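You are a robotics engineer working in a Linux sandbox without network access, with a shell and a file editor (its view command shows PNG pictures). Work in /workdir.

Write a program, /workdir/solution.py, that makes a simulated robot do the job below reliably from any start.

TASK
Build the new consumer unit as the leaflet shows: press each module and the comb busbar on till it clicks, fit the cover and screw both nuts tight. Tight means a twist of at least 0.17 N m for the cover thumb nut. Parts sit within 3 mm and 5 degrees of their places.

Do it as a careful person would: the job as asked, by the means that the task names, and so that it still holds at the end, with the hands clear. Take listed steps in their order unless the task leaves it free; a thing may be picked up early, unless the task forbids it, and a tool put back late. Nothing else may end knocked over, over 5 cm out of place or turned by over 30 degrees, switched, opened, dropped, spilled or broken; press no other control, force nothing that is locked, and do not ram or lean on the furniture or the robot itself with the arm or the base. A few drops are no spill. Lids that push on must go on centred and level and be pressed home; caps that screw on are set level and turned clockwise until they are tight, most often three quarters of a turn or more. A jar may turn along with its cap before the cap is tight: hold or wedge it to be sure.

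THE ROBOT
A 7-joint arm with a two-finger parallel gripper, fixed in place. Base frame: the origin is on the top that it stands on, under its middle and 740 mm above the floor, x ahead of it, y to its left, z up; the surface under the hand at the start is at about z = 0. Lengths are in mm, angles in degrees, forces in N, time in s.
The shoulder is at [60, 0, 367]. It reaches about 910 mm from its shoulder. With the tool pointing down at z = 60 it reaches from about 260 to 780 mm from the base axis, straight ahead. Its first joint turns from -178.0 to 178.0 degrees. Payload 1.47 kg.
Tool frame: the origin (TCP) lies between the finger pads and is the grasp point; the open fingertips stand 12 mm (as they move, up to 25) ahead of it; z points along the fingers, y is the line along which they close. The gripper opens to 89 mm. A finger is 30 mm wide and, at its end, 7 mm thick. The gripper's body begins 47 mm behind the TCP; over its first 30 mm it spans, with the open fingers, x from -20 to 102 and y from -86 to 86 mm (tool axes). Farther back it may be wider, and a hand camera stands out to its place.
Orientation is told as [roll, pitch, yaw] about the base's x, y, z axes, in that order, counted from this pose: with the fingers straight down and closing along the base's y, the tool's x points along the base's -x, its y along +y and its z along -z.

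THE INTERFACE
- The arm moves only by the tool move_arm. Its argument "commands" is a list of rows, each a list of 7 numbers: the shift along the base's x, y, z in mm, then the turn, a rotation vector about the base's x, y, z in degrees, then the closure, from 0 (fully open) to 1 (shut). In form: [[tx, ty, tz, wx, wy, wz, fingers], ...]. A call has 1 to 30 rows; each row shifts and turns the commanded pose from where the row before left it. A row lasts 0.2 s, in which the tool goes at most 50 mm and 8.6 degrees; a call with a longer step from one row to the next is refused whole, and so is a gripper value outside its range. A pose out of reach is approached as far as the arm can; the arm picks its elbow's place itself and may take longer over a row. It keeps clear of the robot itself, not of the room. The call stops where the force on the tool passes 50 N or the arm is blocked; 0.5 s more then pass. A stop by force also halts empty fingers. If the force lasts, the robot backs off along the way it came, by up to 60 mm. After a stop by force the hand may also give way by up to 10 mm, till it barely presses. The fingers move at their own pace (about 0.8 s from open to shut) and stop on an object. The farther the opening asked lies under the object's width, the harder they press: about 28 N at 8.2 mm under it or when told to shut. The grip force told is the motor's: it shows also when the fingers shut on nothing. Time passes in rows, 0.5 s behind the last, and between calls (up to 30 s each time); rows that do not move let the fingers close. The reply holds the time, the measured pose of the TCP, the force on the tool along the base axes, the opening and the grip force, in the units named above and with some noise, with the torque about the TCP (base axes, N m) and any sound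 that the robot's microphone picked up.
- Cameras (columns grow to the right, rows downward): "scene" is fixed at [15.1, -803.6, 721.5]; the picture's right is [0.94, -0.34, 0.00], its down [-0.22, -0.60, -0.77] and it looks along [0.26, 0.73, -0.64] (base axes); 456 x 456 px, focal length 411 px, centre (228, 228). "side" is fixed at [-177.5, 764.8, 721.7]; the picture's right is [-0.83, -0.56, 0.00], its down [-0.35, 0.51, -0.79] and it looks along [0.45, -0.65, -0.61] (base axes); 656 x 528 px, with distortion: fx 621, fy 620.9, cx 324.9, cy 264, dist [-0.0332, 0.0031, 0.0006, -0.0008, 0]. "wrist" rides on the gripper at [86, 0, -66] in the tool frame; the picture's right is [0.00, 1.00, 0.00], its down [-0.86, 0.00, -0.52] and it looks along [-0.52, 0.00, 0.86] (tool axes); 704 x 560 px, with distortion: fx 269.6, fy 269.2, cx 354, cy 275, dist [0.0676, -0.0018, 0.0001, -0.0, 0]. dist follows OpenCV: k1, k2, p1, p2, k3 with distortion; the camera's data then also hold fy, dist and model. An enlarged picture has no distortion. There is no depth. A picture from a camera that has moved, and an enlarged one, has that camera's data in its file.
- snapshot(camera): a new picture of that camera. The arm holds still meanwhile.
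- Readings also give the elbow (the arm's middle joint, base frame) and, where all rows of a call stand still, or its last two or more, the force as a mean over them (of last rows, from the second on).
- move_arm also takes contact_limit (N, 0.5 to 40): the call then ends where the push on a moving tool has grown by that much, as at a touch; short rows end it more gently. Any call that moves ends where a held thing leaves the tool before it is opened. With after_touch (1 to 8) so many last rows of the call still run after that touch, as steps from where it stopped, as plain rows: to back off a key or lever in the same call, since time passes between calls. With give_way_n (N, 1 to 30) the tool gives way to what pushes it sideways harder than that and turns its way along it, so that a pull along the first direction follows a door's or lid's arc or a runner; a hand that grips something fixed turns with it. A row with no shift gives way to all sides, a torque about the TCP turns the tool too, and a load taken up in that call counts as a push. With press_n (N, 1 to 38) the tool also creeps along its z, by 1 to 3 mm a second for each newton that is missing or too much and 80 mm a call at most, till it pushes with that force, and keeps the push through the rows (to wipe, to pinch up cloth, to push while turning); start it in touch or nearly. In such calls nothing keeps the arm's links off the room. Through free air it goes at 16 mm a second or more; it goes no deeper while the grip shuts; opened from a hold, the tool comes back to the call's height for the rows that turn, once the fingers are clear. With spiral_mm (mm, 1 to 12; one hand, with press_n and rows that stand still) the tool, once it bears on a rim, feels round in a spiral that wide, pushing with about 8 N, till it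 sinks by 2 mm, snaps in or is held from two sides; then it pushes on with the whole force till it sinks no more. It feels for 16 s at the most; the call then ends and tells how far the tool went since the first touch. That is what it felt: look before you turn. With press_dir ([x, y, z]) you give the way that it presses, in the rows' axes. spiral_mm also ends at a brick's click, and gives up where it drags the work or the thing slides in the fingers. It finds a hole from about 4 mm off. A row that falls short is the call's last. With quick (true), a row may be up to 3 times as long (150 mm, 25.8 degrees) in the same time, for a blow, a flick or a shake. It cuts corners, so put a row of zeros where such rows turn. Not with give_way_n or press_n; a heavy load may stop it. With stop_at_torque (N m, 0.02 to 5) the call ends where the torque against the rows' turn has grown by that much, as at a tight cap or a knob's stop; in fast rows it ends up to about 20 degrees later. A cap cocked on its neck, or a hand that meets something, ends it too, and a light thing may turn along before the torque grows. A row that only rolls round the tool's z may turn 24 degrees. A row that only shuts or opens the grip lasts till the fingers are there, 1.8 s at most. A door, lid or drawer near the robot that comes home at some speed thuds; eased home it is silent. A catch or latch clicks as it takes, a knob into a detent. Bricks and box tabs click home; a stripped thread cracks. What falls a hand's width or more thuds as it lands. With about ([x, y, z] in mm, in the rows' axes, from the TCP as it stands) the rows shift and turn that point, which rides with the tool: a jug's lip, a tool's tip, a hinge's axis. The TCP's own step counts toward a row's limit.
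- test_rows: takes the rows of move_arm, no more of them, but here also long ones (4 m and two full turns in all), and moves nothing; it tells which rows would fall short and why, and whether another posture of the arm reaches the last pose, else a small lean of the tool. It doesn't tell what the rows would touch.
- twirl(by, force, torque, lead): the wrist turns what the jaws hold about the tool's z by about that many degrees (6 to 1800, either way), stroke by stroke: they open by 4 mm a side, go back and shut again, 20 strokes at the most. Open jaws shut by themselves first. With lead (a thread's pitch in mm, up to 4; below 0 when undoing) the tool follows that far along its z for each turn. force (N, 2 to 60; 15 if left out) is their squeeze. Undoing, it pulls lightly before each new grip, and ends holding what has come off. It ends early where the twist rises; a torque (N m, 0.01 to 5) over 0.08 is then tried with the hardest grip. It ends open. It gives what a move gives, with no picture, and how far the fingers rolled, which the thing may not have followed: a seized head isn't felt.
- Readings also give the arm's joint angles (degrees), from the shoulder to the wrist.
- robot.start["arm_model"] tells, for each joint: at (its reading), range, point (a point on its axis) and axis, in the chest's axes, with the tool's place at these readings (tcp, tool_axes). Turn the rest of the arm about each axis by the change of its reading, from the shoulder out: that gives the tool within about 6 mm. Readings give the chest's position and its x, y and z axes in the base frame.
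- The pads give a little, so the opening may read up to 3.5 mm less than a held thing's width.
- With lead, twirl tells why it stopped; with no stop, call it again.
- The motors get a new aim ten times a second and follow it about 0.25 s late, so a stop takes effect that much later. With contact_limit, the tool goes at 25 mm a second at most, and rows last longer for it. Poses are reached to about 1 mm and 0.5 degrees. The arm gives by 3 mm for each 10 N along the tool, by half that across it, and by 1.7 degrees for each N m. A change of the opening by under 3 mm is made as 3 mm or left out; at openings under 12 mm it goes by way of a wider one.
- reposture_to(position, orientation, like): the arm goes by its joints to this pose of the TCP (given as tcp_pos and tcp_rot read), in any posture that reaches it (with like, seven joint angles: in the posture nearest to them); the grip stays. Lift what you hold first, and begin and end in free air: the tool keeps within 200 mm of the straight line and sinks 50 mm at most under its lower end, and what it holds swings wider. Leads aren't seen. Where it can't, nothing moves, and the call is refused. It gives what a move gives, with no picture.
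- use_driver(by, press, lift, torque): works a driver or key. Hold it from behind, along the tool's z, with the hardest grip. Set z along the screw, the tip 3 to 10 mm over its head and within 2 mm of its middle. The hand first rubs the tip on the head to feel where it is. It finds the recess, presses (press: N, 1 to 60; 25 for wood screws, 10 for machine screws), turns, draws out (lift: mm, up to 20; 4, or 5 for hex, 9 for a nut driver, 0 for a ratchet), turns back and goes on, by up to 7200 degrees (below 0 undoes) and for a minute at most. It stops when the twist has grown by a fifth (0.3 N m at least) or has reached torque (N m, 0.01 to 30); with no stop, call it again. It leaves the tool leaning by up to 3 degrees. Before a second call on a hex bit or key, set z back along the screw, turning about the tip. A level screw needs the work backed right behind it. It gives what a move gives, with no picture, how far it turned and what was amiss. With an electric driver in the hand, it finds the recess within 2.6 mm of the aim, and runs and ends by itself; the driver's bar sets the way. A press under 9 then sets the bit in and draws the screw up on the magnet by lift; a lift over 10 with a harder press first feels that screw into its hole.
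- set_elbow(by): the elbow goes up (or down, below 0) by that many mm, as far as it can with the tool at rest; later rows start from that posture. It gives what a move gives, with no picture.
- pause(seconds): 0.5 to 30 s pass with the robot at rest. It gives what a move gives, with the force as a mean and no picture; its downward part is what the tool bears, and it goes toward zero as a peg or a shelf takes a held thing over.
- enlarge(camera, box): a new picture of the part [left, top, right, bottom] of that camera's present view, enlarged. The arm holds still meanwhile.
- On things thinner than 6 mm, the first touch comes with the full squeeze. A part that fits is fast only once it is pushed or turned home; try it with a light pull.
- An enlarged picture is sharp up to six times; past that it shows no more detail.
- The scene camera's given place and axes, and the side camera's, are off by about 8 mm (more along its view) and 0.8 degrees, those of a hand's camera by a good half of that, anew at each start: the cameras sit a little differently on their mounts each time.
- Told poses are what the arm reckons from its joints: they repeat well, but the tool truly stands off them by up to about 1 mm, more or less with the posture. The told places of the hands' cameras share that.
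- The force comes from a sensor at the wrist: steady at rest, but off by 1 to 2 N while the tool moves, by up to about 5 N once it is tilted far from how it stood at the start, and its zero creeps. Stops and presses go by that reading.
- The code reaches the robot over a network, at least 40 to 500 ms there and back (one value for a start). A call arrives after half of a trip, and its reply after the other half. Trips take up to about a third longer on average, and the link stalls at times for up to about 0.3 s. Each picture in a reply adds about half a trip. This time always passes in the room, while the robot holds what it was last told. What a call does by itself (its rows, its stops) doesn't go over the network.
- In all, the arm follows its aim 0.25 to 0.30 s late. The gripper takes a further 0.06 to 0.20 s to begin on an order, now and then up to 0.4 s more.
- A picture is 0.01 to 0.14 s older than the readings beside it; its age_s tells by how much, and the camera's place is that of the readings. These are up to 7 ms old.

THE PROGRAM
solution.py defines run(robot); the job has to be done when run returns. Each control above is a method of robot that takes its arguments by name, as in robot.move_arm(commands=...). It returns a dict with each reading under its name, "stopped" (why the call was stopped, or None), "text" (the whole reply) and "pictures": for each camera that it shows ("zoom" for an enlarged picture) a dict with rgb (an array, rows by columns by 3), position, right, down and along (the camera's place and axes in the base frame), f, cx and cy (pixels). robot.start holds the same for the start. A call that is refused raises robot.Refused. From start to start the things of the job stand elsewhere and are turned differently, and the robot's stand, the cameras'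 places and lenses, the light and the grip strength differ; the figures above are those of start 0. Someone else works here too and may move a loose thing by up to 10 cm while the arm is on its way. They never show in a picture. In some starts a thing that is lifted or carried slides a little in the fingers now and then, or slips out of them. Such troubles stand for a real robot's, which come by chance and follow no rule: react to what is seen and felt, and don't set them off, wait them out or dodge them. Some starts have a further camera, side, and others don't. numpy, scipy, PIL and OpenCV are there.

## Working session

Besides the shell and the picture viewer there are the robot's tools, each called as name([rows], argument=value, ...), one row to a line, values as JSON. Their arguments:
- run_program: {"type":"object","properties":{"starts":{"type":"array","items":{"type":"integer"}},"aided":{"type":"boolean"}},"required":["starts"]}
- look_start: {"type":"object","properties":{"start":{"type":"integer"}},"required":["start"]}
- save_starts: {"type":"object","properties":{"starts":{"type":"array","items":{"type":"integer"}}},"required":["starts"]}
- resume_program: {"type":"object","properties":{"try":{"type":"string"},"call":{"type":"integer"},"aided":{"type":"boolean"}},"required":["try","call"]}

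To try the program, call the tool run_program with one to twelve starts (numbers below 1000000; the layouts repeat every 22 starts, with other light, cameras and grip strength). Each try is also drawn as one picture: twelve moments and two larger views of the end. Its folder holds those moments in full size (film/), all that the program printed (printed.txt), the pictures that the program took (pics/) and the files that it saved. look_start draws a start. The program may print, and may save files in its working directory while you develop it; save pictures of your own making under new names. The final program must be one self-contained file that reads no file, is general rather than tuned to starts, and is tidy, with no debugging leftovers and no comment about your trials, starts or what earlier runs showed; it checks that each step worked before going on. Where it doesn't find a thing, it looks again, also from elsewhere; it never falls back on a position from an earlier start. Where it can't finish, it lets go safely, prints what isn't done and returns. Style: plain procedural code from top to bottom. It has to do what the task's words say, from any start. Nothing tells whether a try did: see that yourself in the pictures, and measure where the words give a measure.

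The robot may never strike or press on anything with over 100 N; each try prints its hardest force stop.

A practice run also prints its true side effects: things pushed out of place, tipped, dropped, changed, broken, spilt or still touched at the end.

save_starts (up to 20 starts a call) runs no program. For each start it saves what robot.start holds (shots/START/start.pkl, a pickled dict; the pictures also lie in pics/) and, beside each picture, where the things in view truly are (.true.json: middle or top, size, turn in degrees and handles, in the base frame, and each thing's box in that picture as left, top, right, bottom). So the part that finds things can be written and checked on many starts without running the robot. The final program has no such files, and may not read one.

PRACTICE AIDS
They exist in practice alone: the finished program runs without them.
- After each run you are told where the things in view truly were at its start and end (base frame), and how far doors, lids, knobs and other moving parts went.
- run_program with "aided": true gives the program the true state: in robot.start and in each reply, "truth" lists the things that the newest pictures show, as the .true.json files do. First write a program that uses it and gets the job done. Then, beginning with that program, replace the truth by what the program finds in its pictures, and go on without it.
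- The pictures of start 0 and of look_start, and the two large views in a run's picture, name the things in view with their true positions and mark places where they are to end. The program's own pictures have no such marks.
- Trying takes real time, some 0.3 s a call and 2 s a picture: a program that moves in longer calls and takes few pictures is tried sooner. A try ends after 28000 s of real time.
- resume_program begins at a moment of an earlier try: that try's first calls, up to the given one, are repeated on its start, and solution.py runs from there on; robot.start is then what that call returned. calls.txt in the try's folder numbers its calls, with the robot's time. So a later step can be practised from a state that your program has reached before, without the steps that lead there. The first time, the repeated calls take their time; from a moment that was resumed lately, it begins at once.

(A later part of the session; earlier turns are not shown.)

run_program(starts=[190,193,194,187,189,182,177,178], aided=true)

```text
start 190: the program ran to its end; ended at 2049 s after 631 calls; force stops 0; side effects: none; picture: runs/029_start190/film.png
truly, at the start (base frame, mm): consumer unit cover middle [432.0, 294.0, 41.0], turned 115.0 degrees; red isolator switch middle [213.0, 428.0, 18.0], turned -93.0 degrees; earth leakage breaker middle [406.0, -514.0, 18.0], turned 167.0 degrees; purple toggle breaker middle [216.0, -272.0, 46.0], turned -87.0 degrees; blue toggle breaker middle [169.0, 142.0, 46.0], turned -80.0 degrees; orange toggle breaker middle [224.0, -425.0, 46.0], turned -87.0 degrees; yellow toggle breaker middle [141.0, 292.0, 46.0], turned -80.0 degrees; green toggle breaker middle [218.0, -317.0, 46.0], turned -87.0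 degrees; grey blanking module middle [375.0, 40.0, 33.0], turned -14.0 degrees; comb busbar middle [350.0, -300.0, 19.0], turned -92.0 degrees; cover thumb nut middle [41.0, -364.0, 11.0], turned -16.0 degrees; cover thumb nut middle [385.0, -414.0, 11.0], turned 46.0 degrees; slotted stand middle [155.0, 217.0, 11.0], turned -80.0 degrees
truly, at the end (base frame, mm): consumer unit cover middle [432.0, 294.0, 41.0], turned 115.0 degrees; red isolator switch middle [260.0, 22.0, 67.0], turned -90.0 degrees; earth leakage breaker middle [261.0, -104.0, 62.0], turned -65.0 degrees; purple toggle breaker middle [216.0, -272.0, 46.0], turned -87.0 degrees; blue toggle breaker middle [169.0, 142.0, 46.0], turned -80.0 degrees; orange toggle breaker middle [224.0, -425.0, 46.0], turned -87.0 degrees; yellow toggle breaker middle [141.0, 292.0, 46.0], turned -80.0 degrees; green toggle breaker middle [218.0, -317.0, 46.0], turned -87.0 degrees; grey blanking module middle [375.0, 40.0, 33.0], turned -14.0 degrees; comb busbar middle [350.0, -300.0, 19.0], turned -92.0 degrees; cover thumb nut middle [41.0, -364.0, 11.0], turned -16.0 degrees; cover thumb nut middle [385.0, -414.0, 11.0], turned 46.0 degrees; consumer unit leaflet middle [529.0, -190.0, 133.0], turned -91.0 degrees; grooved block middle [350.0, -300.0, 8.0], turned -92.0 degrees; slotted stand middle [220.0, -348.0, 11.0], turned -87.0 degrees; slotted stand middle [155.0, 217.0, 11.0], turned -80.0 degrees
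isolator: it has moved in the fingers
earth leakage breaker: it slipped out of the fingers
earth leakage breaker: it has moved in the fingers
earth leakage breaker: it slipped out of the fingers
earth leakage breaker: it isn't where it was
earth leakage breaker: it isn't where it was
earth leakage breaker: it isn't where it was
earth leakage breaker: it isn't where it was
earth leakage breaker: the fingers didn't close on it as they should
earth leakage breaker: it isn't where it was
earth leakage breaker: the fingers didn't close on it as they should
earth leakage breaker: it isn't where it was
earth leakage breaker: it isn't where it was
earth leakage breaker: there is no way to move it
Stopped, since the earth leakage breaker can't be fitted. Not fitted: earth leakage breaker, purple breaker, blue breaker, orange breaker, yellow breaker, green breaker, blanking module, busbar, cover, left nut, right nut.
[628 v207 2048s] cpu 1896.48 built 1

start 193: the program ran to its end; ended at 1560 s after 733 calls; force stops 0; side effects: none; picture: runs/029_start193/film.png
truly, at the start (base frame, mm): consumer unit cover middle [490.0, 248.0, 41.0], turned -33.0 degrees; red isolator switch middle [44.0, 338.0, 18.0], turned 177.0 degrees; earth leakage breaker middle [450.0, -555.0, 18.0], turned 156.0 degrees; purple toggle breaker middle [103.0, -319.0, 46.0], turned -75.0 degrees; blue toggle breaker middle [232.0, 102.0, 46.0], turned -85.0 degrees; orange toggle breaker middle [142.0, -467.0, 46.0], turned -75.0 degrees; yellow toggle breaker middle [218.0, 254.0, 46.0], turned -85.0 degrees; green toggle breaker middle [114.0, -363.0, 46.0], turned -75.0 degrees; grey blanking module middle [228.0, 147.0, 41.0], turned -85.0 degrees; comb busbar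 middle [389.0, -341.0, 8.0], turned -103.0 degrees; cover thumb nut middle [249.0, -516.0, 11.0], turned -150.0 degrees; cover thumb nut middle [315.0, -633.0, 11.0], turned 63.0 degrees; consumer unit leaflet middle [565.0, -190.0, 133.0], turned -91.0 degrees; grooved block middle [320.0, -350.0, 8.0], turned -90.0 degrees; slotted stand middle [122.0, -393.0, 11.0], turned -75.0 degrees
truly, at the end (base frame, mm): consumer unit cover middle [260.0, -100.0, 67.0], turned -90.0 degrees; red isolator switch middle [260.0, -28.0, 67.0], turned -90.0 degrees; earth leakage breaker middle [260.0, -64.0, 67.0], turned -90.0 degrees; purple toggle breaker middle [260.0, -91.0, 67.0], turned -90.0 degrees; blue toggle breaker middle [260.0, -109.0, 67.0], turned -90.0 degrees; orange toggle breaker middle [260.0, -127.0, 67.0], turned -90.0 degrees; yellow toggle breaker middle [260.0, -145.0, 67.0], turned -90.0 degrees; green toggle breaker middle [260.0, -163.0, 67.0], turned -90.0 degrees; grey blanking module middle [260.0, -181.0, 62.0], turned -90.0 degrees; comb busbar middle [220.0, -118.0, 79.0], turned -90.0 degrees; cover thumb nut middle [260.0, -213.0, 104.0], turned -105.0 degrees; cover thumb nut middle [260.0, 13.0, 104.0], turned -164.0 degrees; grooved block middle [320.0, -350.0, 8.0], turned -90.0 degrees; consumer unit leaflet middle [565.0, -190.0, 133.0], turned -91.0 degrees; slotted stand middle [122.0, -393.0, 11.0], turned -75.0 degrees
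blue breaker: the arm stopped on its way (stopped in row 1: the arm was blocked (arm near the robot's body); the commanded pose is now the measured one)
blue breaker: the arm stopped on its way (stopped in row 1: the arm was blocked (arm near the robot's body); the commanded pose is now the measured one)
[707 v135 1560s] cpu 364.84 built 12

start 194: the program ran to its end; ended at 1486 s after 662 calls; force stops 0; side effects: none; picture: runs/029_start194/film.png
truly, at the start (base frame, mm): consumer unit cover middle [806.0, 122.0, 41.0], turned -33.0 degrees; red isolator switch middle [558.0, 325.0, 46.0], turned -157.0 degrees; earth leakage breaker middle [192.0, -281.0, 18.0], turned 33.0 degrees; purple toggle breaker middle [312.0, -41.0, 46.0], turned -135.0 degrees; blue toggle breaker middle [467.0, 286.0, 46.0], turned -157.0 degrees; orange toggle breaker middle [204.0, -150.0, 46.0], turned -135.0 degrees; yellow toggle breaker middle [608.0, 346.0, 46.0], turned -157.0 degrees; green toggle breaker middle [280.0, -73.0, 46.0], turned -135.0 degrees; grey blanking module middle [703.0, 440.0, 9.0], turned -136.0 degrees; comb busbar middle [324.0, -373.0, 8.0], turned -22.0 degrees; cover thumb nut middle [456.0, -153.0, 11.0], turned -51.0 degrees; cover thumb nut middle [181.0, -26.0, 11.0], turned -29.0 degrees; slotted stand middle [538.0, 316.0, 11.0], turned -157.0 degrees
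truly, at the end (base frame, mm): consumer unit cover middle [502.0, 63.0, 67.0], turned -135.0 degrees; red isolator switch middle [553.0, 115.0, 67.0], turned -135.0 degrees; earth leakage breaker middle [528.0, 89.0, 67.0], turned -135.0 degrees; purple toggle breaker middle [508.0, 70.0, 67.0], turned -135.0 degrees; blue toggle breaker middle [496.0, 57.0, 67.0], turned -135.0 degrees; orange toggle breaker middle [483.0, 45.0, 67.0], turned -135.0 degrees; yellow toggle breaker middle [470.0, 32.0, 67.0], turned -135.0 degrees; green toggle breaker middle [457.0, 19.0, 67.0], turned -135.0 degrees; grey blanking module middle [445.0, 6.0, 62.0], turned -135.0 degrees; comb busbar middle [461.0, 79.0, 79.0], turned -135.0 degrees; cover thumb nut middle [422.0, -16.0, 104.0], turned -79.0 degrees; cover thumb nut middle [582.0, 144.0, 104.0], turned -86.0 degrees; consumer unit leaflet middle [636.0, -198.0, 133.0], turned -132.0 degrees; grooved block middle [368.0, -156.0, 8.0], turned -135.0 degrees; slotted stand middle [258.0, -95.0, 11.0], turned -135.0 degrees; slotted stand middle [538.0, 316.0, 11.0], turned -157.0 degrees
isolator: it has moved in the fingers
blanking module: it slipped out of the fingers
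cover: it has moved in the fingers
left nut: it slipped out of the fingers
[662 v135 1485s] cpu 324.88 built 12

start 187: the program ran to its end; ended at 1618 s after 739 calls; force stops 0; side effects: none; picture: runs/029_start187/film.png
truly, at the start (base frame, mm): consumer unit cover middle [474.0, 704.0, 41.0], turned 104.0 degrees; red isolator switch middle [146.0, 565.0, 46.0], turned -58.0 degrees; earth leakage breaker middle [167.0, -104.0, 18.0], turned -96.0 degrees; purple toggle breaker middle [246.0, 100.0, 46.0], turned -86.0 degrees; blue toggle breaker middle [198.0, 481.0, 46.0], turned -58.0 degrees; orange toggle breaker middle [257.0, -53.0, 46.0], turned -86.0 degrees; yellow toggle breaker middle [118.0, 611.0, 46.0], turned -58.0 degrees; green toggle breaker middle [249.0, 55.0, 46.0], turned -86.0 degrees; grey blanking module middle [188.0, 734.0, 9.0], turned -18.0 degrees; comb busbar middle [395.0, -78.0, 8.0], turned 34.0 degrees; cover thumb nut middle [430.0, 264.0, 11.0], turned 14.0 degrees; cover thumb nut middle [404.0, -157.0, 11.0], turned -136.0 degrees; consumer unit leaflet middle [589.0, 254.0, 133.0], turned -81.0 degrees; grooved block middle [370.0, 50.0, 8.0], turned -90.0 degrees; slotted stand middle [251.0, 24.0, 11.0], turned -86.0 degrees
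truly, at the end (base frame, mm): consumer unit cover middle [310.0, 300.0, 67.0], turned -90.0 degrees; red isolator switch middle [310.0, 372.0, 67.0], turned -90.0 degrees; earth leakage breaker middle [310.0, 336.0, 67.0], turned -90.0 degrees; purple toggle breaker middle [310.0, 309.0, 67.0], turned -90.0 degrees; blue toggle breaker middle [310.0, 291.0, 67.0], turned -90.0 degrees; orange toggle breaker middle [310.0, 273.0, 67.0], turned -90.0 degrees; yellow toggle breaker middle [310.0, 255.0, 67.0], turned -90.0 degrees; green toggle breaker middle [310.0, 237.0, 67.0], turned -90.0 degrees; grey blanking module middle [310.0, 219.0, 62.0], turned -90.0 degrees; comb busbar middle [270.0, 282.0, 79.0], turned -90.0 degrees; cover thumb nut middle [310.0, 187.0, 104.0], turned -91.0 degrees; cover thumb nut middle [310.0, 413.0, 104.0], turned -110.0 degrees; grooved block middle [370.0, 50.0, 8.0], turned -90.0 degrees; consumer unit leaflet middle [589.0, 254.0, 133.0], turned -81.0 degrees; slotted stand middle [251.0, 24.0, 11.0], turned -86.0 degrees; slotted stand middle [158.0, 546.0, 11.0], turned -58.0 degrees
blanking module: it didn't click
[739 v136 1618s] cpu 272.08 built 12

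start 189: the program ran to its end; ended at 1434 s after 657 calls; force stops 0; side effects: none; picture: runs/029_start189/film.png
truly, at the start (base frame, mm): consumer unit cover middle [492.0, 618.0, 41.0], turned 12.0 degrees; red isolator switch middle [250.0, 725.0, 38.0], turned 94.0 degrees; earth leakage breaker middle [359.0, -111.0, 18.0], turned 30.0 degrees; purple toggle breaker middle [223.0, 92.0, 46.0], turned -82.0 degrees; blue toggle breaker middle [134.0, 479.0, 46.0], turned -112.0 degrees; orange toggle breaker middle [244.0, -59.0, 46.0], turned -82.0 degrees; yellow toggle breaker middle [190.0, 621.0, 46.0], turned -112.0 degrees; green toggle breaker middle [229.0, 48.0, 46.0], turned -82.0 degrees; grey blanking module middle [150.0, 521.0, 41.0], turned -112.0 degrees; comb busbar middle [257.0, -202.0, 8.0], turned 95.0 degrees; cover thumb nut middle [572.0, -13.0, 11.0], turned -112.0 degrees; cover thumb nut middle [470.0, 34.0, 11.0], turned 123.0 degrees; grooved block middle [370.0, 50.0, 8.0], turned -90.0 degrees; consumer unit leaflet middle [616.0, 239.0, 133.0], turned -93.0 degrees; slotted stand middle [234.0, 17.0, 11.0], turned -82.0 degrees
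truly, at the end (base frame, mm): consumer unit cover middle [310.0, 300.0, 67.0], turned -90.0 degrees; red isolator switch middle [310.0, 372.0, 67.0], turned -90.0 degrees; earth leakage breaker middle [310.0, 336.0, 67.0], turned -90.0 degrees; purple toggle breaker middle [310.0, 309.0, 67.0], turned -90.0 degrees; blue toggle breaker middle [310.0, 291.0, 67.0], turned -90.0 degrees; orange toggle breaker middle [310.0, 273.0, 67.0], turned -90.0 degrees; yellow toggle breaker middle [310.0, 255.0, 67.0], turned -90.0 degrees; green toggle breaker middle [310.0, 237.0, 67.0], turned -90.0 degrees; grey blanking module middle [310.0, 219.0, 62.0], turned -90.0 degrees; comb busbar middle [270.0, 282.0, 79.0], turned -90.0 degrees; cover thumb nut middle [310.0, 413.0, 104.0], turned -112.0 degrees; cover thumb nut middle [310.0, 187.0, 104.0], turned 122.0 degrees; grooved block middle [370.0, 50.0, 8.0], turned -90.0 degrees; slotted stand middle [234.0, 17.0, 11.0], turned -82.0 degrees; consumer unit leaflet middle [616.0, 239.0, 133.0], turned -93.0 degrees; slotted stand middle [162.0, 550.0, 11.0], turned -112.0 degrees
[657 v127 1434s] cpu 280.03 built 12

start 182: the program ran to its end; ended at 1666 s after 787 calls; force stops 0; side effects: none; picture: runs/029_start182/film.png
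truly, at the start (base frame, mm): consumer unit cover middle [488.0, 214.0, 41.0], turned 126.0 degrees; red isolator switch middle [228.0, 96.0, 46.0], turned -90.0 degrees; earth leakage breaker middle [213.0, -653.0, 18.0], turned 11.0 degrees; purple toggle breaker middle [122.0, -320.0, 46.0], turned -86.0 degrees; blue toggle breaker middle [229.0, -3.0, 46.0], turned -90.0 degrees; orange toggle breaker middle [133.0, -472.0, 46.0], turned -86.0 degrees; yellow toggle breaker middle [228.0, 150.0, 46.0], turned -90.0 degrees; green toggle breaker middle [125.0, -364.0, 46.0], turned -86.0 degrees; grey blanking module middle [251.0, 251.0, 9.0], turned 83.0 degrees; comb busbar middle [291.0, -743.0, 8.0], turned 2.0 degrees; cover thumb nut middle [447.0, -657.0, 11.0], turned -158.0 degrees; cover thumb nut middle [443.0, -542.0, 11.0], turned -71.0 degrees; slotted stand middle [127.0, -396.0, 11.0], turned -86.0 degrees; grooved block middle [370.0, -450.0, 8.0], turned -90.0 degrees
truly, at the end (base frame, mm): consumer unit cover middle [311.0, -200.0, 67.0], turned -90.0 degrees; red isolator switch middle [310.0, -128.0, 67.0], turned -90.0 degrees; earth leakage breaker middle [310.0, -164.0, 67.0], turned -90.0 degrees; purple toggle breaker middle [310.0, -191.0, 67.0], turned -90.0 degrees; blue toggle breaker middle [310.0, -209.0, 67.0], turned -90.0 degrees; orange toggle breaker middle [310.0, -227.0, 67.0], turned -90.0 degrees; yellow toggle breaker middle [310.0, -245.0, 67.0], turned -90.0 degrees; green toggle breaker middle [310.0, -263.0, 67.0], turned -90.0 degrees; grey blanking module middle [310.0, -281.0, 62.0], turned -90.0 degrees; comb busbar middle [270.0, -218.0, 79.0], turned -90.0 degrees; cover thumb nut middle [310.0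, -313.0, 104.0], turned 29.0 degrees; cover thumb nut middle [310.0, -87.0, 104.0], turned -110.0 degrees; grooved block middle [370.0, -450.0, 8.0], turned -90.0 degrees; slotted stand middle [127.0, -396.0, 11.0], turned -86.0 degrees; consumer unit leaflet middle [599.0, -351.0, 133.0], turned -86.0 degrees
isolator: it has moved in the fingers
blue breaker: the fingers didn't get down to it
blue breaker: it has moved in the fingers
blanking module: it has moved in the fingers
blanking module: it didn't click
busbar: it has moved in the fingers
cover: it has moved in the fingers
[780 v146 1666s] cpu 236.69 built 12

start 177: the program ran to its end; ended at 1318 s after 615 calls; force stops 0; side effects: none; picture: runs/029_start177/film.png
truly, at the start (base frame, mm): consumer unit cover middle [428.0, 164.0, 41.0], turned -80.0 degrees; red isolator switch middle [203.0, 321.0, 18.0], turned 22.0 degrees; earth leakage breaker middle [159.0, -507.0, 18.0], turned -100.0 degrees; purple toggle breaker middle [246.0, -363.0, 46.0], turned -88.0 degrees; blue toggle breaker middle [250.0, 50.0, 46.0], turned -90.0 degrees; orange toggle breaker middle [250.0, -516.0, 46.0], turned -88.0 degrees; yellow toggle breaker middle [249.0, 203.0, 46.0], turned -90.0 degrees; green toggle breaker middle [247.0, -408.0, 46.0], turned -88.0 degrees; grey blanking module middle [250.0, 95.0, 41.0], turned -90.0 degrees; comb busbar middle [448.0, -362.0, 8.0], turned 79.0 degrees; cover thumb nut middle [395.0, -588.0, 11.0], turned 16.0 degrees; cover thumb nut middle [412.0, -518.0, 11.0], turned -122.0 degrees; consumer unit leaflet middle [602.0, -231.0, 133.0], turned -91.0 degrees; grooved block middle [370.0, -400.0, 8.0], turned -90.0 degrees; slotted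 stand middle [250.0, 126.0, 11.0], turned -90.0 degrees
truly, at the end (base frame, mm): consumer unit cover middle [311.0, -150.0, 67.0], turned -90.0 degrees; red isolator switch middle [310.0, -78.0, 67.0], turned -90.0 degrees; earth leakage breaker middle [310.0, -114.0, 67.0], turned -90.0 degrees; purple toggle breaker middle [310.0, -141.0, 67.0], turned -90.0 degrees; blue toggle breaker middle [310.0, -159.0, 67.0], turned -90.0 degrees; orange toggle breaker middle [310.0, -177.0, 67.0], turned -90.0 degrees; yellow toggle breaker middle [310.0, -195.0, 67.0], turned -90.0 degrees; green toggle breaker middle [310.0, -213.0, 67.0], turned -90.0 degrees; grey blanking module middle [310.0, -231.0, 62.0], turned -90.0 degrees; comb busbar middle [270.0, -168.0, 79.0], turned -90.0 degrees; cover thumb nut middle [310.0, -263.0, 104.0], turned 10.0 degrees; cover thumb nut middle [310.0, -37.0, 104.0], turned -160.0 degrees; grooved block middle [370.0, -400.0, 8.0], turned -90.0 degrees; consumer unit leaflet middle [602.0, -231.0, 133.0], turned -91.0 degrees; slotted stand middle [248.0, -439.0, 11.0], turned -88.0 degrees
[615 v121 1318s] cpu 229.67 built 12

start 178: the program ran to its end; ended at 1740 s after 825 calls; force stops 0; side effects: none; picture: runs/029_start178/film.png
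truly, at the start (base frame, mm): consumer unit cover middle [498.0, 343.0, 41.0], turned 69.0 degrees; red isolator switch middle [229.0, 291.0, 46.0], turned -101.0 degrees; earth leakage breaker middle [131.0, -510.0, 18.0], turned 55.0 degrees; purple toggle breaker middle [262.0, -261.0, 46.0], turned -87.0 degrees; blue toggle breaker middle [210.0, 194.0, 46.0], turned -101.0 degrees; orange toggle breaker middle [270.0, -413.0, 46.0], turned -87.0 degrees; yellow toggle breaker middle [240.0, 344.0, 46.0], turned -101.0 degrees; green toggle breaker middle [264.0, -305.0, 46.0], turned -87.0 degrees; grey blanking module middle [335.0, 374.0, 9.0], turned 2.0 degrees; comb busbar middle [415.0, -334.0, 8.0], turned -115.0 degrees; cover thumb nut middle [397.0, -437.0, 11.0], turned -170.0 degrees; cover thumb nut middle [150.0, -267.0, 11.0], turned -14.0 degrees; grooved block middle [370.0, -300.0, 8.0], turned -90.0 degrees; consumer unit leaflet middle [580.0, -86.0, 133.0], turned -90.0 degrees; slotted stand middle [266.0, -337.0, 11.0], turned -87.0 degrees
truly, at the end (base frame, mm): consumer unit cover middle [311.0, -50.0, 67.0], turned -90.0 degrees; red isolator switch middle [310.0, 22.0, 67.0], turned -90.0 degrees; earth leakage breaker middle [310.0, -14.0, 67.0], turned -90.0 degrees; purple toggle breaker middle [310.0, -41.0, 67.0], turned -90.0 degrees; blue toggle breaker middle [310.0, -59.0, 67.0], turned -90.0 degrees; orange toggle breaker middle [310.0, -77.0, 67.0], turned -90.0 degrees; yellow toggle breaker middle [310.0, -95.0, 67.0], turned -90.0 degrees; green toggle breaker middle [310.0, -113.0, 67.0], turned -90.0 degrees; grey blanking module middle [310.0, -131.0, 62.0], turned -90.0 degrees; comb busbar middle [270.0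, -68.0, 79.0], turned -90.0 degrees; cover thumb nut middle [310.0, 63.0, 104.0], turned -48.0 degrees; cover thumb nut middle [310.0, -163.0, 104.0], turned -13.0 degrees; grooved block middle [370.0, -300.0, 8.0], turned -90.0 degrees; slotted stand middle [266.0, -336.0, 11.0], turned -87.0 degrees; consumer unit leaflet middle [580.0, -86.0, 133.0], turned -90.0 degrees
isolator: it slipped out of the fingers
isolator: it has moved in the fingers
blanking module: it has moved in the fingers
busbar: it slipped out of the fingers
busbar: it met something on its way down to the bench
busbar: it met something on its way down to the bench
busbar: it met something on its way down to the bench
left nut: the fingers didn't close on it as they should
[824 v162 1740s] cpu 271.66 built 12
```

```bash
cd /workdir && cat src/d_detect.py src/f_motion.py src/g_steps.py
```

```text
# ---------------------------------------------------------------- finding things

def tone(rgb):
    """Red against blue, green against both, and lightness, as logarithms."""
    return np.log(rgb + 8) @ np.array([[1, -0.5, 1 / 3], [0, 1, 1 / 3], [-1, -0.5, 1 / 3]], np.float32)


def likeness(view, paint):
    """How well each pixel of a view suits a paint, from 0 to 255. Shade may darken a paint more than light brightens it."""
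    if paint not in view['likeness']:
        wanted, wooden = tone(RGB[paint]), paint <= PAINT['groove']
        vivid = 0 if wooden else np.hypot(*wanted[:2])
        spread = (0.11, 0.04, 0.5 if paint == PAINT['wood'] else 0.25) if wooden else (0.075 + 0.25 * vivid, 0.035 + 0.14 * vivid, 0.33)
        off = (tone(view['image'] * np.float32(200 / state['white'])) - np.float32(wanted)) / np.float32(spread)
        off[..., 2] = np.maximum(off[..., 2], off[..., 2] * (0.2 if paint == PAINT['black'] else 0.65))
        value = (1 + (off ** 2).sum(2) / 6) ** -3
        view['likeness'][paint] = cv2.convertScaleAbs(value * (255 if wooden else 255 - likeness(view, PAINT['wood'])))
    return view['likeness'][paint]


def usual(paint):
    """The likeness to a paint that a pixel has by chance."""
    return 0.06 if np.hypot(*tone(RGB[paint])[:2]) > 0.4 and paint > PAINT['groove'] else 0.3


def free_pixels(view, things):
    """1 where a view shows none of the things, else 0."""
    mask, camera = np.ones(view['image'].shape[:2], np.float32), camera_of(view)
    for thing in things + view['hand']:
        for row in thing['shape']:
            points = apply(thing['pose'], corners(row[None]))
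            depth = (points - camera[:3, 3]) @ camera[:3, 2]
            if depth.max() > 10:
                uv = project(view['K'], camera, points + np.maximum(10 - depth, 0)[:, None] * camera[:3, 2])
                cv2.fillConvexPoly(mask, cv2.convexHull(uv.round().astype(np.int32)), 0)
    return mask


def top_view(thing, rest):
    """A resting thing as seen from above: patches (paint, area, sample points) and a ring of points around it."""
    points = apply(rest, corners(thing['shape']))
    step = max(1.5, np.ptp(points, axis=0).max() / 70)
    x, y = np.meshgrid(*[np.arange(points[:, k].min() - 7 * step, points[:, k].max() + 7 * step, step) for k in (0, 1)])
    eye = np.array([0, 0, 1e5])
    rays = unit(np.c_[x.ravel(), y.ravel(), 0 * x.ravel()] - eye)
    depth, paint, owner = trace([{'shape': thing['shape'], 'pose': rest}], eye, rays)
    random, patches = np.random.default_rng(0), []
    for p in np.unique(paint[owner == 0]):
        cells = np.flatnonzero(cv2.erode(((owner == 0) & (paint == p)).reshape(x.shape).astype(np.uint8), np.ones((2, 2))))
        if len(cells) > 3 and (p == thing['paint'] or p not in (PAINT['grey'], PAINT['brass'], PAINT['copper'])):
            some = random.permutation(cells)[:int(1.2 * len(cells) ** 0.5)]
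            patches.append((p, len(cells) * step ** 2, eye + depth[some, None] * rays[some]))
    away = cv2.distanceTransform((owner != 0).reshape(x.shape).astype(np.uint8), cv2.DIST_L2, 3)
    ring = random.permutation(np.flatnonzero((away > 2.5) & (away < 5)))[:36]
    return patches, np.c_[x.ravel()[ring], y.ravel()[ring], np.full(len(ring), max(points[:, 2].min(), 0))]


def bench_margin(points):
    """How far inside the bench's outline points lie."""
    return -(points[..., :2] @ state['bench'][:, :2].T + state['bench'][:, 2]).max(-1)


def find_bench(chart):
    """The outline of the widest stretch of wood on a map, as the equations of its sides."""
    wood = cv2.morphologyEx((layer(chart, PAINT['wood'], 0)[0] > 0.4).astype(np.uint8), cv2.MORPH_OPEN, np.ones((3, 3)))
    _, labels, sizes, _ = cv2.connectedComponentsWithStats(cv2.morphologyEx(wood, cv2.MORPH_CLOSE, np.ones((7, 7))))
    return ConvexHull(chart['grid'][labels == 1 + sizes[1:, cv2.CC_STAT_AREA].argmax()]).equations


def make_map(views, known, centre, radius, cell):
    """A square of the bench, with each view's pixels that the known things leave free."""
    ticks = np.arange(-radius, radius, cell)
    grid = np.stack(np.meshgrid(centre[0] + ticks, centre[1] + ticks), 2).astype(np.float32)
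    return {'views': views, 'free': [free_pixels(view, known) for view in views], 'grid': grid, 'cell': cell,
            'bench': bench_margin(grid) > 15, 'layers': {}}


def layer(chart, paint, z):
    """The mean and the least likeness to a paint, over the views, of the map's points at height z."""
    key = (paint, 4 * round(z / 4))
    if key not in chart['layers']:
        grid, cell = chart['grid'], chart['cell']
        least = np.ones(grid.shape[:2], np.float32)
        total, count = 0.4 * usual(paint) * least, 0.5 * least
        for view, free in zip(chart['views'], chart['free']):
            camera = inv(camera_of(view))
            warp = view['K'] @ np.c_[cell * camera[:3, :2], apply(camera, [*grid[0, 0], key[1]])]
            value, shown = (cv2.warpPerspective(image, warp, grid.shape[:2], flags=cv2.INTER_LINEAR | cv2.WARP_INVERSE_MAP)
                            for image in (likeness(view, paint) / np.float32(255), free))
            total, count, least = total + value * shown, count + shown, np.minimum(least, value + 1 - shown)
        chart['layers'][key] = total / count, np.where(count > 1, least, 0.4)
    return chart['layers'][key]


def guesses(thing, rest, chart):
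    """The likeliest poses of a thing in one resting pose, with their scores."""
    patches, ring = top_view(thing, rest)
    cell, size, radius = chart['cell'], len(chart['grid']), np.linalg.norm(ring[:, :2], axis=1).max()
    paint, area, body = max(patches, key=lambda patch: patch[1])
    rough = cv2.blur(layer(chart, paint, np.median(body[:, 2]))[0], (int(1.6 * radius / cell) | 1,) * 2)
    likely = (rough > 0.4 * area / (1.6 * radius) ** 2) & chart['bench']
    stride = 2 if likely.sum() > 5000 and radius > 40 else 1
    v, u = np.nonzero(likely[::stride, ::stride])
    if not len(u):
        return []
    at, yaws = (v * size + u) * stride, np.arange(0, 360, 7.5)
    cos, sin = np.cos(np.radians(yaws))[:, None], np.sin(np.radians(yaws))[:, None]

    def mean(points, paint, kind):
        offsets = [np.round((x * sin + y * cos) / cell) * size + np.round((x * cos - y * sin) / cell) for x, y, _ in points]
        return sum(layer(chart, paint, z)[kind].take(at + offset.astype(int), mode='clip')
                   for offset, z in zip(offsets, points[:, 2])) / len(points)

    scores = area ** 0.35 * np.log(1.03 - mean(ring, paint, 1))
    for p, extent, points in patches:
        scores += extent ** 0.35 * np.log((0.03 + mean(points, p, 0)) / (0.02 + usual(p)))
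    places, found = chart['grid'].reshape(-1, 2)[at], []
    for _ in range(5):
        k, i = np.unravel_index(scores.argmax(), scores.shape)
        found.append((scores[k, i], shift(*places[i]) @ turn(z=yaws[k]) @ rest))
        alike = np.cos(np.radians(yaws - yaws[k])) > (-2 if thing['shape'][:, 7].all() else 0.5)
        scores[np.ix_(alike, np.linalg.norm(places - places[i], axis=1) < 0.6 * radius)] = -np.inf
    return found


def agreement(thing, views, others):
    """How well the views' colours suit a thing at its pose, from 0 to 1; small paints count for much, a hidden thing for little.

    Modules differ in little but their toggles, so a toggle has to show its own colour, and more of it than of any other.
    """
    sums, counts, shown, toggle = np.zeros((len(RGB), len(RGB))), np.zeros(len(RGB)), 0.0, TOGGLES.get(thing['name'])
    for view in views:
        camera, K = camera_of(view), view['K']
        uv = project(K, camera, apply(thing['pose'], corners(thing['shape'])))
        u, v = (a.ravel().round().astype(int) for a in np.meshgrid(*np.linspace(uv.min(0), uv.max(0), 45).T))
        rays = unit(np.c_[u, v, np.ones(len(u))] @ inv(K).T) @ camera[:3, :3].T
        depth, paint, _ = trace([thing], camera[:3, 3], rays)
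        seen = np.isfinite(depth) & (u >= 0) & (v >= 0) & (u < view['image'].shape[1]) & (v < view['image'].shape[0])
        seen[seen] = depth[seen] < trace(others + view['hand'], camera[:3, 3], rays[seen])[0]
        shown = max(shown, seen.sum() / max(np.isfinite(depth).sum(), 1))
        for p in np.unique(paint[seen]):
            cells = seen & (paint == p)
            counts[p] += cells.sum()
            for q in ({*TOGGLES.values()} - {PAINT['black']} if p == toggle else set()) | {p}:
                sums[p, q] += likeness(view, q)[v[cells], u[cells]].sum() / 255
    counts[PAINT['copper']] = 0
    weights, means = counts ** 0.35 * (counts > 0.004 * counts.sum()), sums / np.maximum(counts, 1)[:, None]
    identity = 1 if not toggle else means[toggle, toggle] / max(0.15, means[toggle].max()) if weights[toggle] else 0.4
    return identity * min(1, 2 * shown) * np.exp(weights @ np.log(0.03 + means.diagonal()) / max(weights.sum(), 1))


def best_views(thing, views, count=3):
    """The views that show a thing largest and most of it."""
    def worth(view):
        camera, size = camera_of(view), np.array(view['image'].shape[1::-1])
        uv = project(view['K'], camera, apply(thing['pose'], corners(thing['shape'])))
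        return ((uv > 0) & (uv < size * (1, 0.9))).all(1).mean() * view['K'][0, 0] / np.linalg.norm(camera[:3, 3] - middle(thing))
    return sorted(views, key=worth, reverse=True)[:count]


def in_block(thing, T):
    """The busbar stands upright on the bench only in its grooved block."""
    return thing['name'] == 'busbar' and T[2, 2] > 0.95 and T[2, 3] < 40


def misfit(thing, T, others):
    """How far a thing at T stands inside another, or floats, in tenths of its size. The leaflet has to face the robot."""
    height, worst = lowest(thing['solid'], T), -clearance(thing['solid'], T, others)[0]
    if thing['name'] != 'leaflet':
        worst = max(worst, -height, min(height - 8, clearance(thing['solid'], T, obstacles(thing))[0]))
    elif T[:2, 2] @ T[:2, 3] > 0:
        return np.inf
    return max(worst, 0) / max(8, size_of(thing) / 10)


def judge(thing, T, views, others, reach, fallen=False):
    """Fit a thing that rests about at T; a fallen one may lie higher, and lean. Gives how sure it is, from 0 to 1, and the pose."""
    trial = dict(thing, pose=T)
    if in_block(thing, T):
        trial['shape'] = np.vstack([thing['shape'], shifted(things['block']['shape'], (0, 0, -8))])
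    views = best_views(trial, views)
    slack = (reach, reach, reach, 6, 6, 6) if fallen else (reach, reach, state['height_slack'], 0.3, 0.3, 6)
    trial['pose'], edges, _ = fit(trial, views, others, slack, reach * np.array([1, 0.8, 0.6, 0.4, 0.3]))
    return np.sqrt(edges * agreement(trial, views, others)) / (1 + misfit(thing, trial['pose'], others) ** 3), trial['pose']


def surest(finds):
    return max(finds, key=lambda found: found[0])


def polish(thing, found, views, others, reach, fallen):
    """Try a find again turned and shifted a little, and end for end, for as long as that makes it surer."""
    step, sides = size_of(thing) / 9, [(1, 0), (-1, 0), (0, 1), (0, -1)]
    nudges = [shift(x * step, y * step) @ turn(z=yaw) for x, y in [(0, 0)] + sides for yaw in (-15, 0, 15)]
    if fallen:
        nudges += [shift(z=step), shift(z=-step)] + [turn(20 * x, 20 * y) for x, y in sides]
    for _ in range(5 if fallen else 3):
        sure, T = found
        centre = pose(rot(z=heading(T)), middle(dict(thing, pose=T)))
        poses = [centre @ nudge @ inv(centre) @ T for nudge in nudges] + [T @ turn(z=180)] * (thing['name'] in TOGGLES)
        found = surest([found] + [judge(thing, trial, views, others, reach, fallen) for trial in poses])
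        if found[0] < sure + 0.03:
            break
    return found


def search(thing, chart, others, fallen=False):
    """A thing's likeliest pose on a map, and how sure that is; while there is doubt, the runners-up are polished too."""
    reach, poses = max(2 * chart['cell'], size_of(thing) / 14), [] if thing['pose'] is None else [thing['pose']]
    heights = {12, 28, max(28, 4 * round(thing['seats'][0][2, 3] / 4))} if fallen else {0}
    for rest, height in itertools.product(thing['rests'], heights):
        poses += [T for score, T in guesses(thing, shift(z=height) @ rest, chart) if score > -3]
    finds = [judge(thing, T, chart['views'], others, reach, fallen) for T in poses if misfit(thing, T, others) < 1]
    best = (0.0, None)
    for _ in range(4):
        if finds and best[0] < PLAIN:
            found = surest(finds)
            finds = [other for other in finds if max(apart(other[1], found[1])) > 6]
            best = surest([best, polish(thing, found, chart['views'], others, reach, fallen)])
    return best


# ---------------------------------------------------------------- moving and looking

def note(reply):
    """Keep a reply's readings; a held part rides with the tool."""
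    state['tool'] = pose(Rotation.from_euler('xyz', reply['tcp_rot'], degrees=True).as_matrix(), reply['tcp_pos']) @ DOWN
    state['joints'], state['gap'] = np.array(reply['joint angles']), reply['finger_gap']
    state['heard'] += ' '.join(line for line in reply['text'].splitlines() if line.startswith('heard'))
    if state['held']:
        state['held']['pose'] = state['tool'] @ state['held']['in_hand']
    return reply


def glide(robot, T, speed=150, rest=0, **options):
    """Move the tool straight to the pose T."""
    offset, twist = T[:3, 3] - state['tool'][:3, 3], rotvec(T[:3, :3] @ state['tool'][:3, :3].T)
    count = min(30 - rest, 1 + int(max(np.linalg.norm(offset) / (0.2 * speed), np.linalg.norm(twist) / 6)))
    rows = [[*offset / count, *twist / count, state['closure']]] * count + [[0] * 6 + [state['closure']]] * rest
    return note(robot.move_arm(commands=np.array(rows).tolist(), **options))


def settle(robot, T, tolerance=0.45):
    """Close in on the pose T. The joints move in small jerks, so a small error is only half corrected at a time."""
    for _ in range(4):
        distance, angle = apart(T, state['tool'])
        if distance < tolerance and angle < tolerance:
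            break
        share, now = (1 if max(distance, angle) > 1.5 else 0.5), state['tool']
        step = pose(rot(*share * rotvec(T[:3, :3] @ now[:3, :3].T)) @ now[:3, :3], now[:3, 3] + share * (T - now)[:3, 3])
        glide(robot, step, 60, rest=1)


def set_gap(robot, gap):
    state['closure'] = float(np.clip(1 - gap / 88.7, 0, 1))
    return note(robot.move_arm(commands=[[0] * 6 + [state['closure']]] * 3))


def check_hold():
    """Raise if the part that should be in the hand has left it."""
    if state['held'] and state['gap'] < state['held']['width'] - 5:
        state['held'] = None
        raise RuntimeError('it slipped out of the fingers')


def lift(robot, height):
    """Raise the hand, and what it holds, straight up to a height."""
    low = lowest(hand_shape(state['gap']), state['tool'])
    if state['held']:
        low = min(low, lowest(state['held']['solid'], state['held']['pose']))
    glide(robot, shift(z=max(0, height - low)) @ state['tool'], 80, rest=2)


def swing(robot, joints):
    """Go to a posture by the joints, in pieces short enough to keep to the straight way between the postures."""
    ahead = list(np.linspace(state['joints'], joints, 2 + int(span(state['joints'], joints) / 70)))
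    while len(ahead) > 1:
        T = arm(ahead[1][None])[0][0]
        angles = Rotation.from_matrix((T @ DOWN)[:3, :3]).as_euler('xyz', degrees=True)
        try:
            reply = note(robot.reposture_to(position=T[:3, 3].tolist(), orientation=angles.tolist(), like=ahead[1].tolist()))
        except robot.Refused:
            if span(*ahead[:2]) > 6:
                ahead.insert(1, np.mean(ahead[:2], 0))
                continue
            reply = glide(robot, T)
        check_hold()
        if apart(T, state['tool'])[0] > 15:
            raise RuntimeError(f"the arm stopped on its way ({reply['stopped']})")
        ahead.pop(0)


def travel(robot, joints):
    for posture in route(state['joints'], joints, state['gap'], state['held']):
        swing(robot, posture)


def look(robot, points=None):
    """An enlarged picture from the hand camera that holds the given points, or the middle of its view."""
    size, frame = np.array([704, 560]), np.array([[140, 40], [630, 432]])
    if points is not None:
        uv = project(state['lens'], state['tool'] @ CAMERA_ON_TOOL @ state['mount'], points).clip(0, size)
        half = size / 2 * np.clip(((np.ptp(uv, axis=0) + 16) / size).max(), 0.18, 1)
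        frame = ((uv.min(0) + uv.max(0)) / 2).clip(half, size - half) + [-half, half]
    picture = robot.enlarge(camera='wrist', box=frame.round().astype(int).ravel().tolist())['pictures']['zoom']
    axes = Rotation.from_matrix(np.c_[picture['right'], picture['down'], picture['along']]).as_matrix()
    told = pose(axes, picture['position'] - state['camera_offset'])
    hand = {'shape': hand_shape(state['gap'])[:-2], 'pose': told @ inv(CAMERA_ON_TOOL)}
    return {'image': cv2.GaussianBlur(picture['rgb'].astype(np.float32), (0, 0), 0.8), 'K': lens_of(picture),
            'told': told, 'hand': [hand], 'likeness': {}}


def lens_of(picture):
    return np.array([[picture['f'], 0, picture['cx'] - 0.5], [0, picture.get('fy', picture['f']), picture['cy'] - 0.5], [0, 0, 1]])


def around(thing, margin):
    """The corners of a thing's box, widened on the level by a margin."""
    points = apply(thing['pose'], corners(bounds(thing['shape']).reshape(1, 6)))
    return (points[:, None] + margin * np.array([[1, 0, 0], [-1, 0, 0], [0, 1, 0], [0, -1, 0]])).reshape(-1, 3)


def survey(robot, radius):
    """Pictures of the whole bench, from a ring high above it."""
    cameras = np.array([shift(x=JOINT_POINTS[0, 0]) @ turn(z=bearing) @ shift(radius, 0, 500) @ turn(x=180) for bearing in range(-120, 91, 30)])
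    stops, costs = postures(cameras @ inv(CAMERA_ON_TOOL))
    views = []
    for joints in stops[np.isfinite(costs)][::-1 if state['tool'][1, 3] > 0 else 1]:
        travel(robot, joints)
        views.append(look(robot))
    return views


# ---------------------------------------------------------------- getting to know the bench

def begin(robot):
    things.clear()
    things.update(make_parts())
    add_fixture('pedestal', [box((-215, 141), (-130, 219), (70, 101), 'slate'), disc(0, 0, 110, (0, 70), 'slate'),
                          disc(-90, 180, 45, (101, 1200), 'slate')])
    add_fixture('column', [disc(60, 0, 65, (101, 430), 'white')])
    prepare_parts()
    state.update(held=None, heard='', built=['unit'], shunned=[], closure=0.0,
                 mount=np.eye(4), height_slack=10, bench=np.array([[0, 0, -1e3]]))
    note(robot.start)
    picture = robot.start['pictures']['wrist']
    state['lens'] = lens_of(picture)
    state['camera_offset'] = picture['position'] - (state['tool'] @ CAMERA_ON_TOOL)[:3, 3]


def same_way(thing, T, model):
    """The blanking module looks alike both ways round: of its two poses, take the one that is like the model pose."""
    if thing['name'] == BLANK and model is not None and T[:3, 1] @ model[:3, 1] < 0:
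        return T @ turn(z=180)
    return T


def find(thing, views, least, centre=(250, 0), radius=900, fallen=False):
    """Search the views for a thing around a place, and keep its pose if it shows. A fallen one may lie on top of others."""
    known = obstacles(thing) if thing['name'] == 'block' else scenery(thing)
    cell = (3 if radius > 400 else 2) * (2 if size_of(thing) > 200 else 1)
    sure, T = search(thing, make_map(views, known, centre, radius, cell), known)
    log('find', thing, T, sure)
    if fallen and sure < PLAIN:
        around_unit = [other for other in known if other['name'] not in state['built']]
        score, other = search(thing, make_map(views, around_unit, centre, radius, cell), known, fallen)
        log('fallen', thing, other, score)
        sure, T = surest([(sure, T), (0.82 * score, other)])
    if sure > least:
        thing['pose'] = same_way(thing, T, thing['pose'])
        if in_block(thing, T):
            things['block']['pose'] = T @ shift(z=-8)
    return sure > least


def find_large_things(views):
    pixels = np.vstack([view['image'][:400:4, ::4].reshape(-1, 3) for view in views])
    state['white'] = np.median(pixels[pixels.min(1) > np.percentile(pixels.min(1), 91)], 0)
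    state['bench'] = find_bench(make_map(views, scenery(), (250, 0), 950, 6))
    large = [things[name] for name in ('unit', 'leaflet', 'cover')]
    for thing in large:
        thing['pose'] = None
    for thing in large:
        find(thing, views, SURE / 3)


def mark_stands():
    """Modules that stand in a row do so in a slotted stand, which is in the hand's way as well."""
    loose = [things[name] for name in MODULES if name not in state['built']]
    upright = [module for module in loose if module['pose'] is not None and module['pose'][2, 2] > 0.9]
    while upright:
        T = upright[0]['pose'] @ shift(z=-upright[0]['pose'][2, 3])
        places = apply(inv(T), [module['pose'][:3, 3] for module in upright])
        in_row = (np.abs(places[:, 0]) < 165) & (np.abs(places[:, 1]) < 8 + 0.1 * np.abs(places[:, 0]))
        if in_row.sum() > 1:
            row = places[in_row][np.argsort(places[in_row, 0])]
            frame = T @ shift(*row[0, :2]) @ turn(z=np.degrees(np.arctan2(*(row[-1] - row[0])[1::-1])))
            add_fixture(f'stand {len(things)}', [box((-24, np.ptp(row[:, 0]) + 24), 51, (0, 22), 'pine')], frame, False)
            for module in itertools.compress(upright, in_row):
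                module['pose'] = same_way(module, module['pose'], T)
        upright = [module for module, taken in zip(upright, in_row) if not taken]


def take_stock(views):
    """Search views of the whole bench for everything that is still loose."""
    for thing in things.values():
        if 'rests' in thing and thing['name'] not in state['built'] + ['block']:
            find(thing, views, 0.7 * SURE)
    mark_stands()


def calibrate(robot):
    """Find the unit's exact pose and the camera's true place on the hand, from pictures all round it. Gives whether they fit."""
    base, views = things['unit'], []
    for joints in viewpoints(base, 6):
        travel(robot, joints)
        views.append(look(robot, around(base, 15)))
    find(base, views, 0, middle(base), 400)
    for yaws in ((0, 180), (0, 180), (0,), (0,)):
        trials = [dict(base, pose=shift(*base['pose'][:2, 3]) @ turn(z=heading(base['pose']) + yaw)) for yaw in yaws]
        reaches = (14, 12, 10, 8, 6, 5, 4, 3, 2, 2, 1.5, 1, 1)
        fits = [fit(trial, views, scenery(base), (10, 10, 0.5, 0.1, 0.1, 3), reaches, mount_slack=(6, 0.7)) for trial in trials]
        base['pose'], edges, state['mount'] = max(fits, key=lambda found: found[1])
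        log('calibration', [round(float(f[1]), 2) for f in fits], state['mount'][:3, 3], rotvec(state['mount'][:3, :3]), base['pose'][:3, 3], heading(base['pose']))
    state.update({'height_slack': 0.1} if edges > 0.55 else {'mount': np.eye(4)})
    return edges > 0.55


def mark_wall():
    """Keep out of what lies beyond the bench's back edge."""
    T, steps = things['unit']['pose'], np.arange(300, 900, 10)
    on_bench = bench_margin(apply(T, steps[:, None] * [0, 1, 0])) > 0
    back = steps[on_bench].max(initial=400)
    log('wall', back)
    add_fixture('wall', [box(1500, (back, back + 80), (0, 1500))], T, False)


def explore(robot):
    """Find everything on the bench; look again from elsewhere while the unit can't be made out."""
    lift(robot, 400)
    for radius in (440, 330, 520):
        views = survey(robot, radius)
        find_large_things(views)
        if things['unit']['pose'] is not None and calibrate(robot):
            break
    else:
        raise RuntimeError("the unit's base can't be made out")
    take_stock(views)
    mark_wall()
    if things['block']['pose'] is None:
        find(things['block'], views, 0.5)
```

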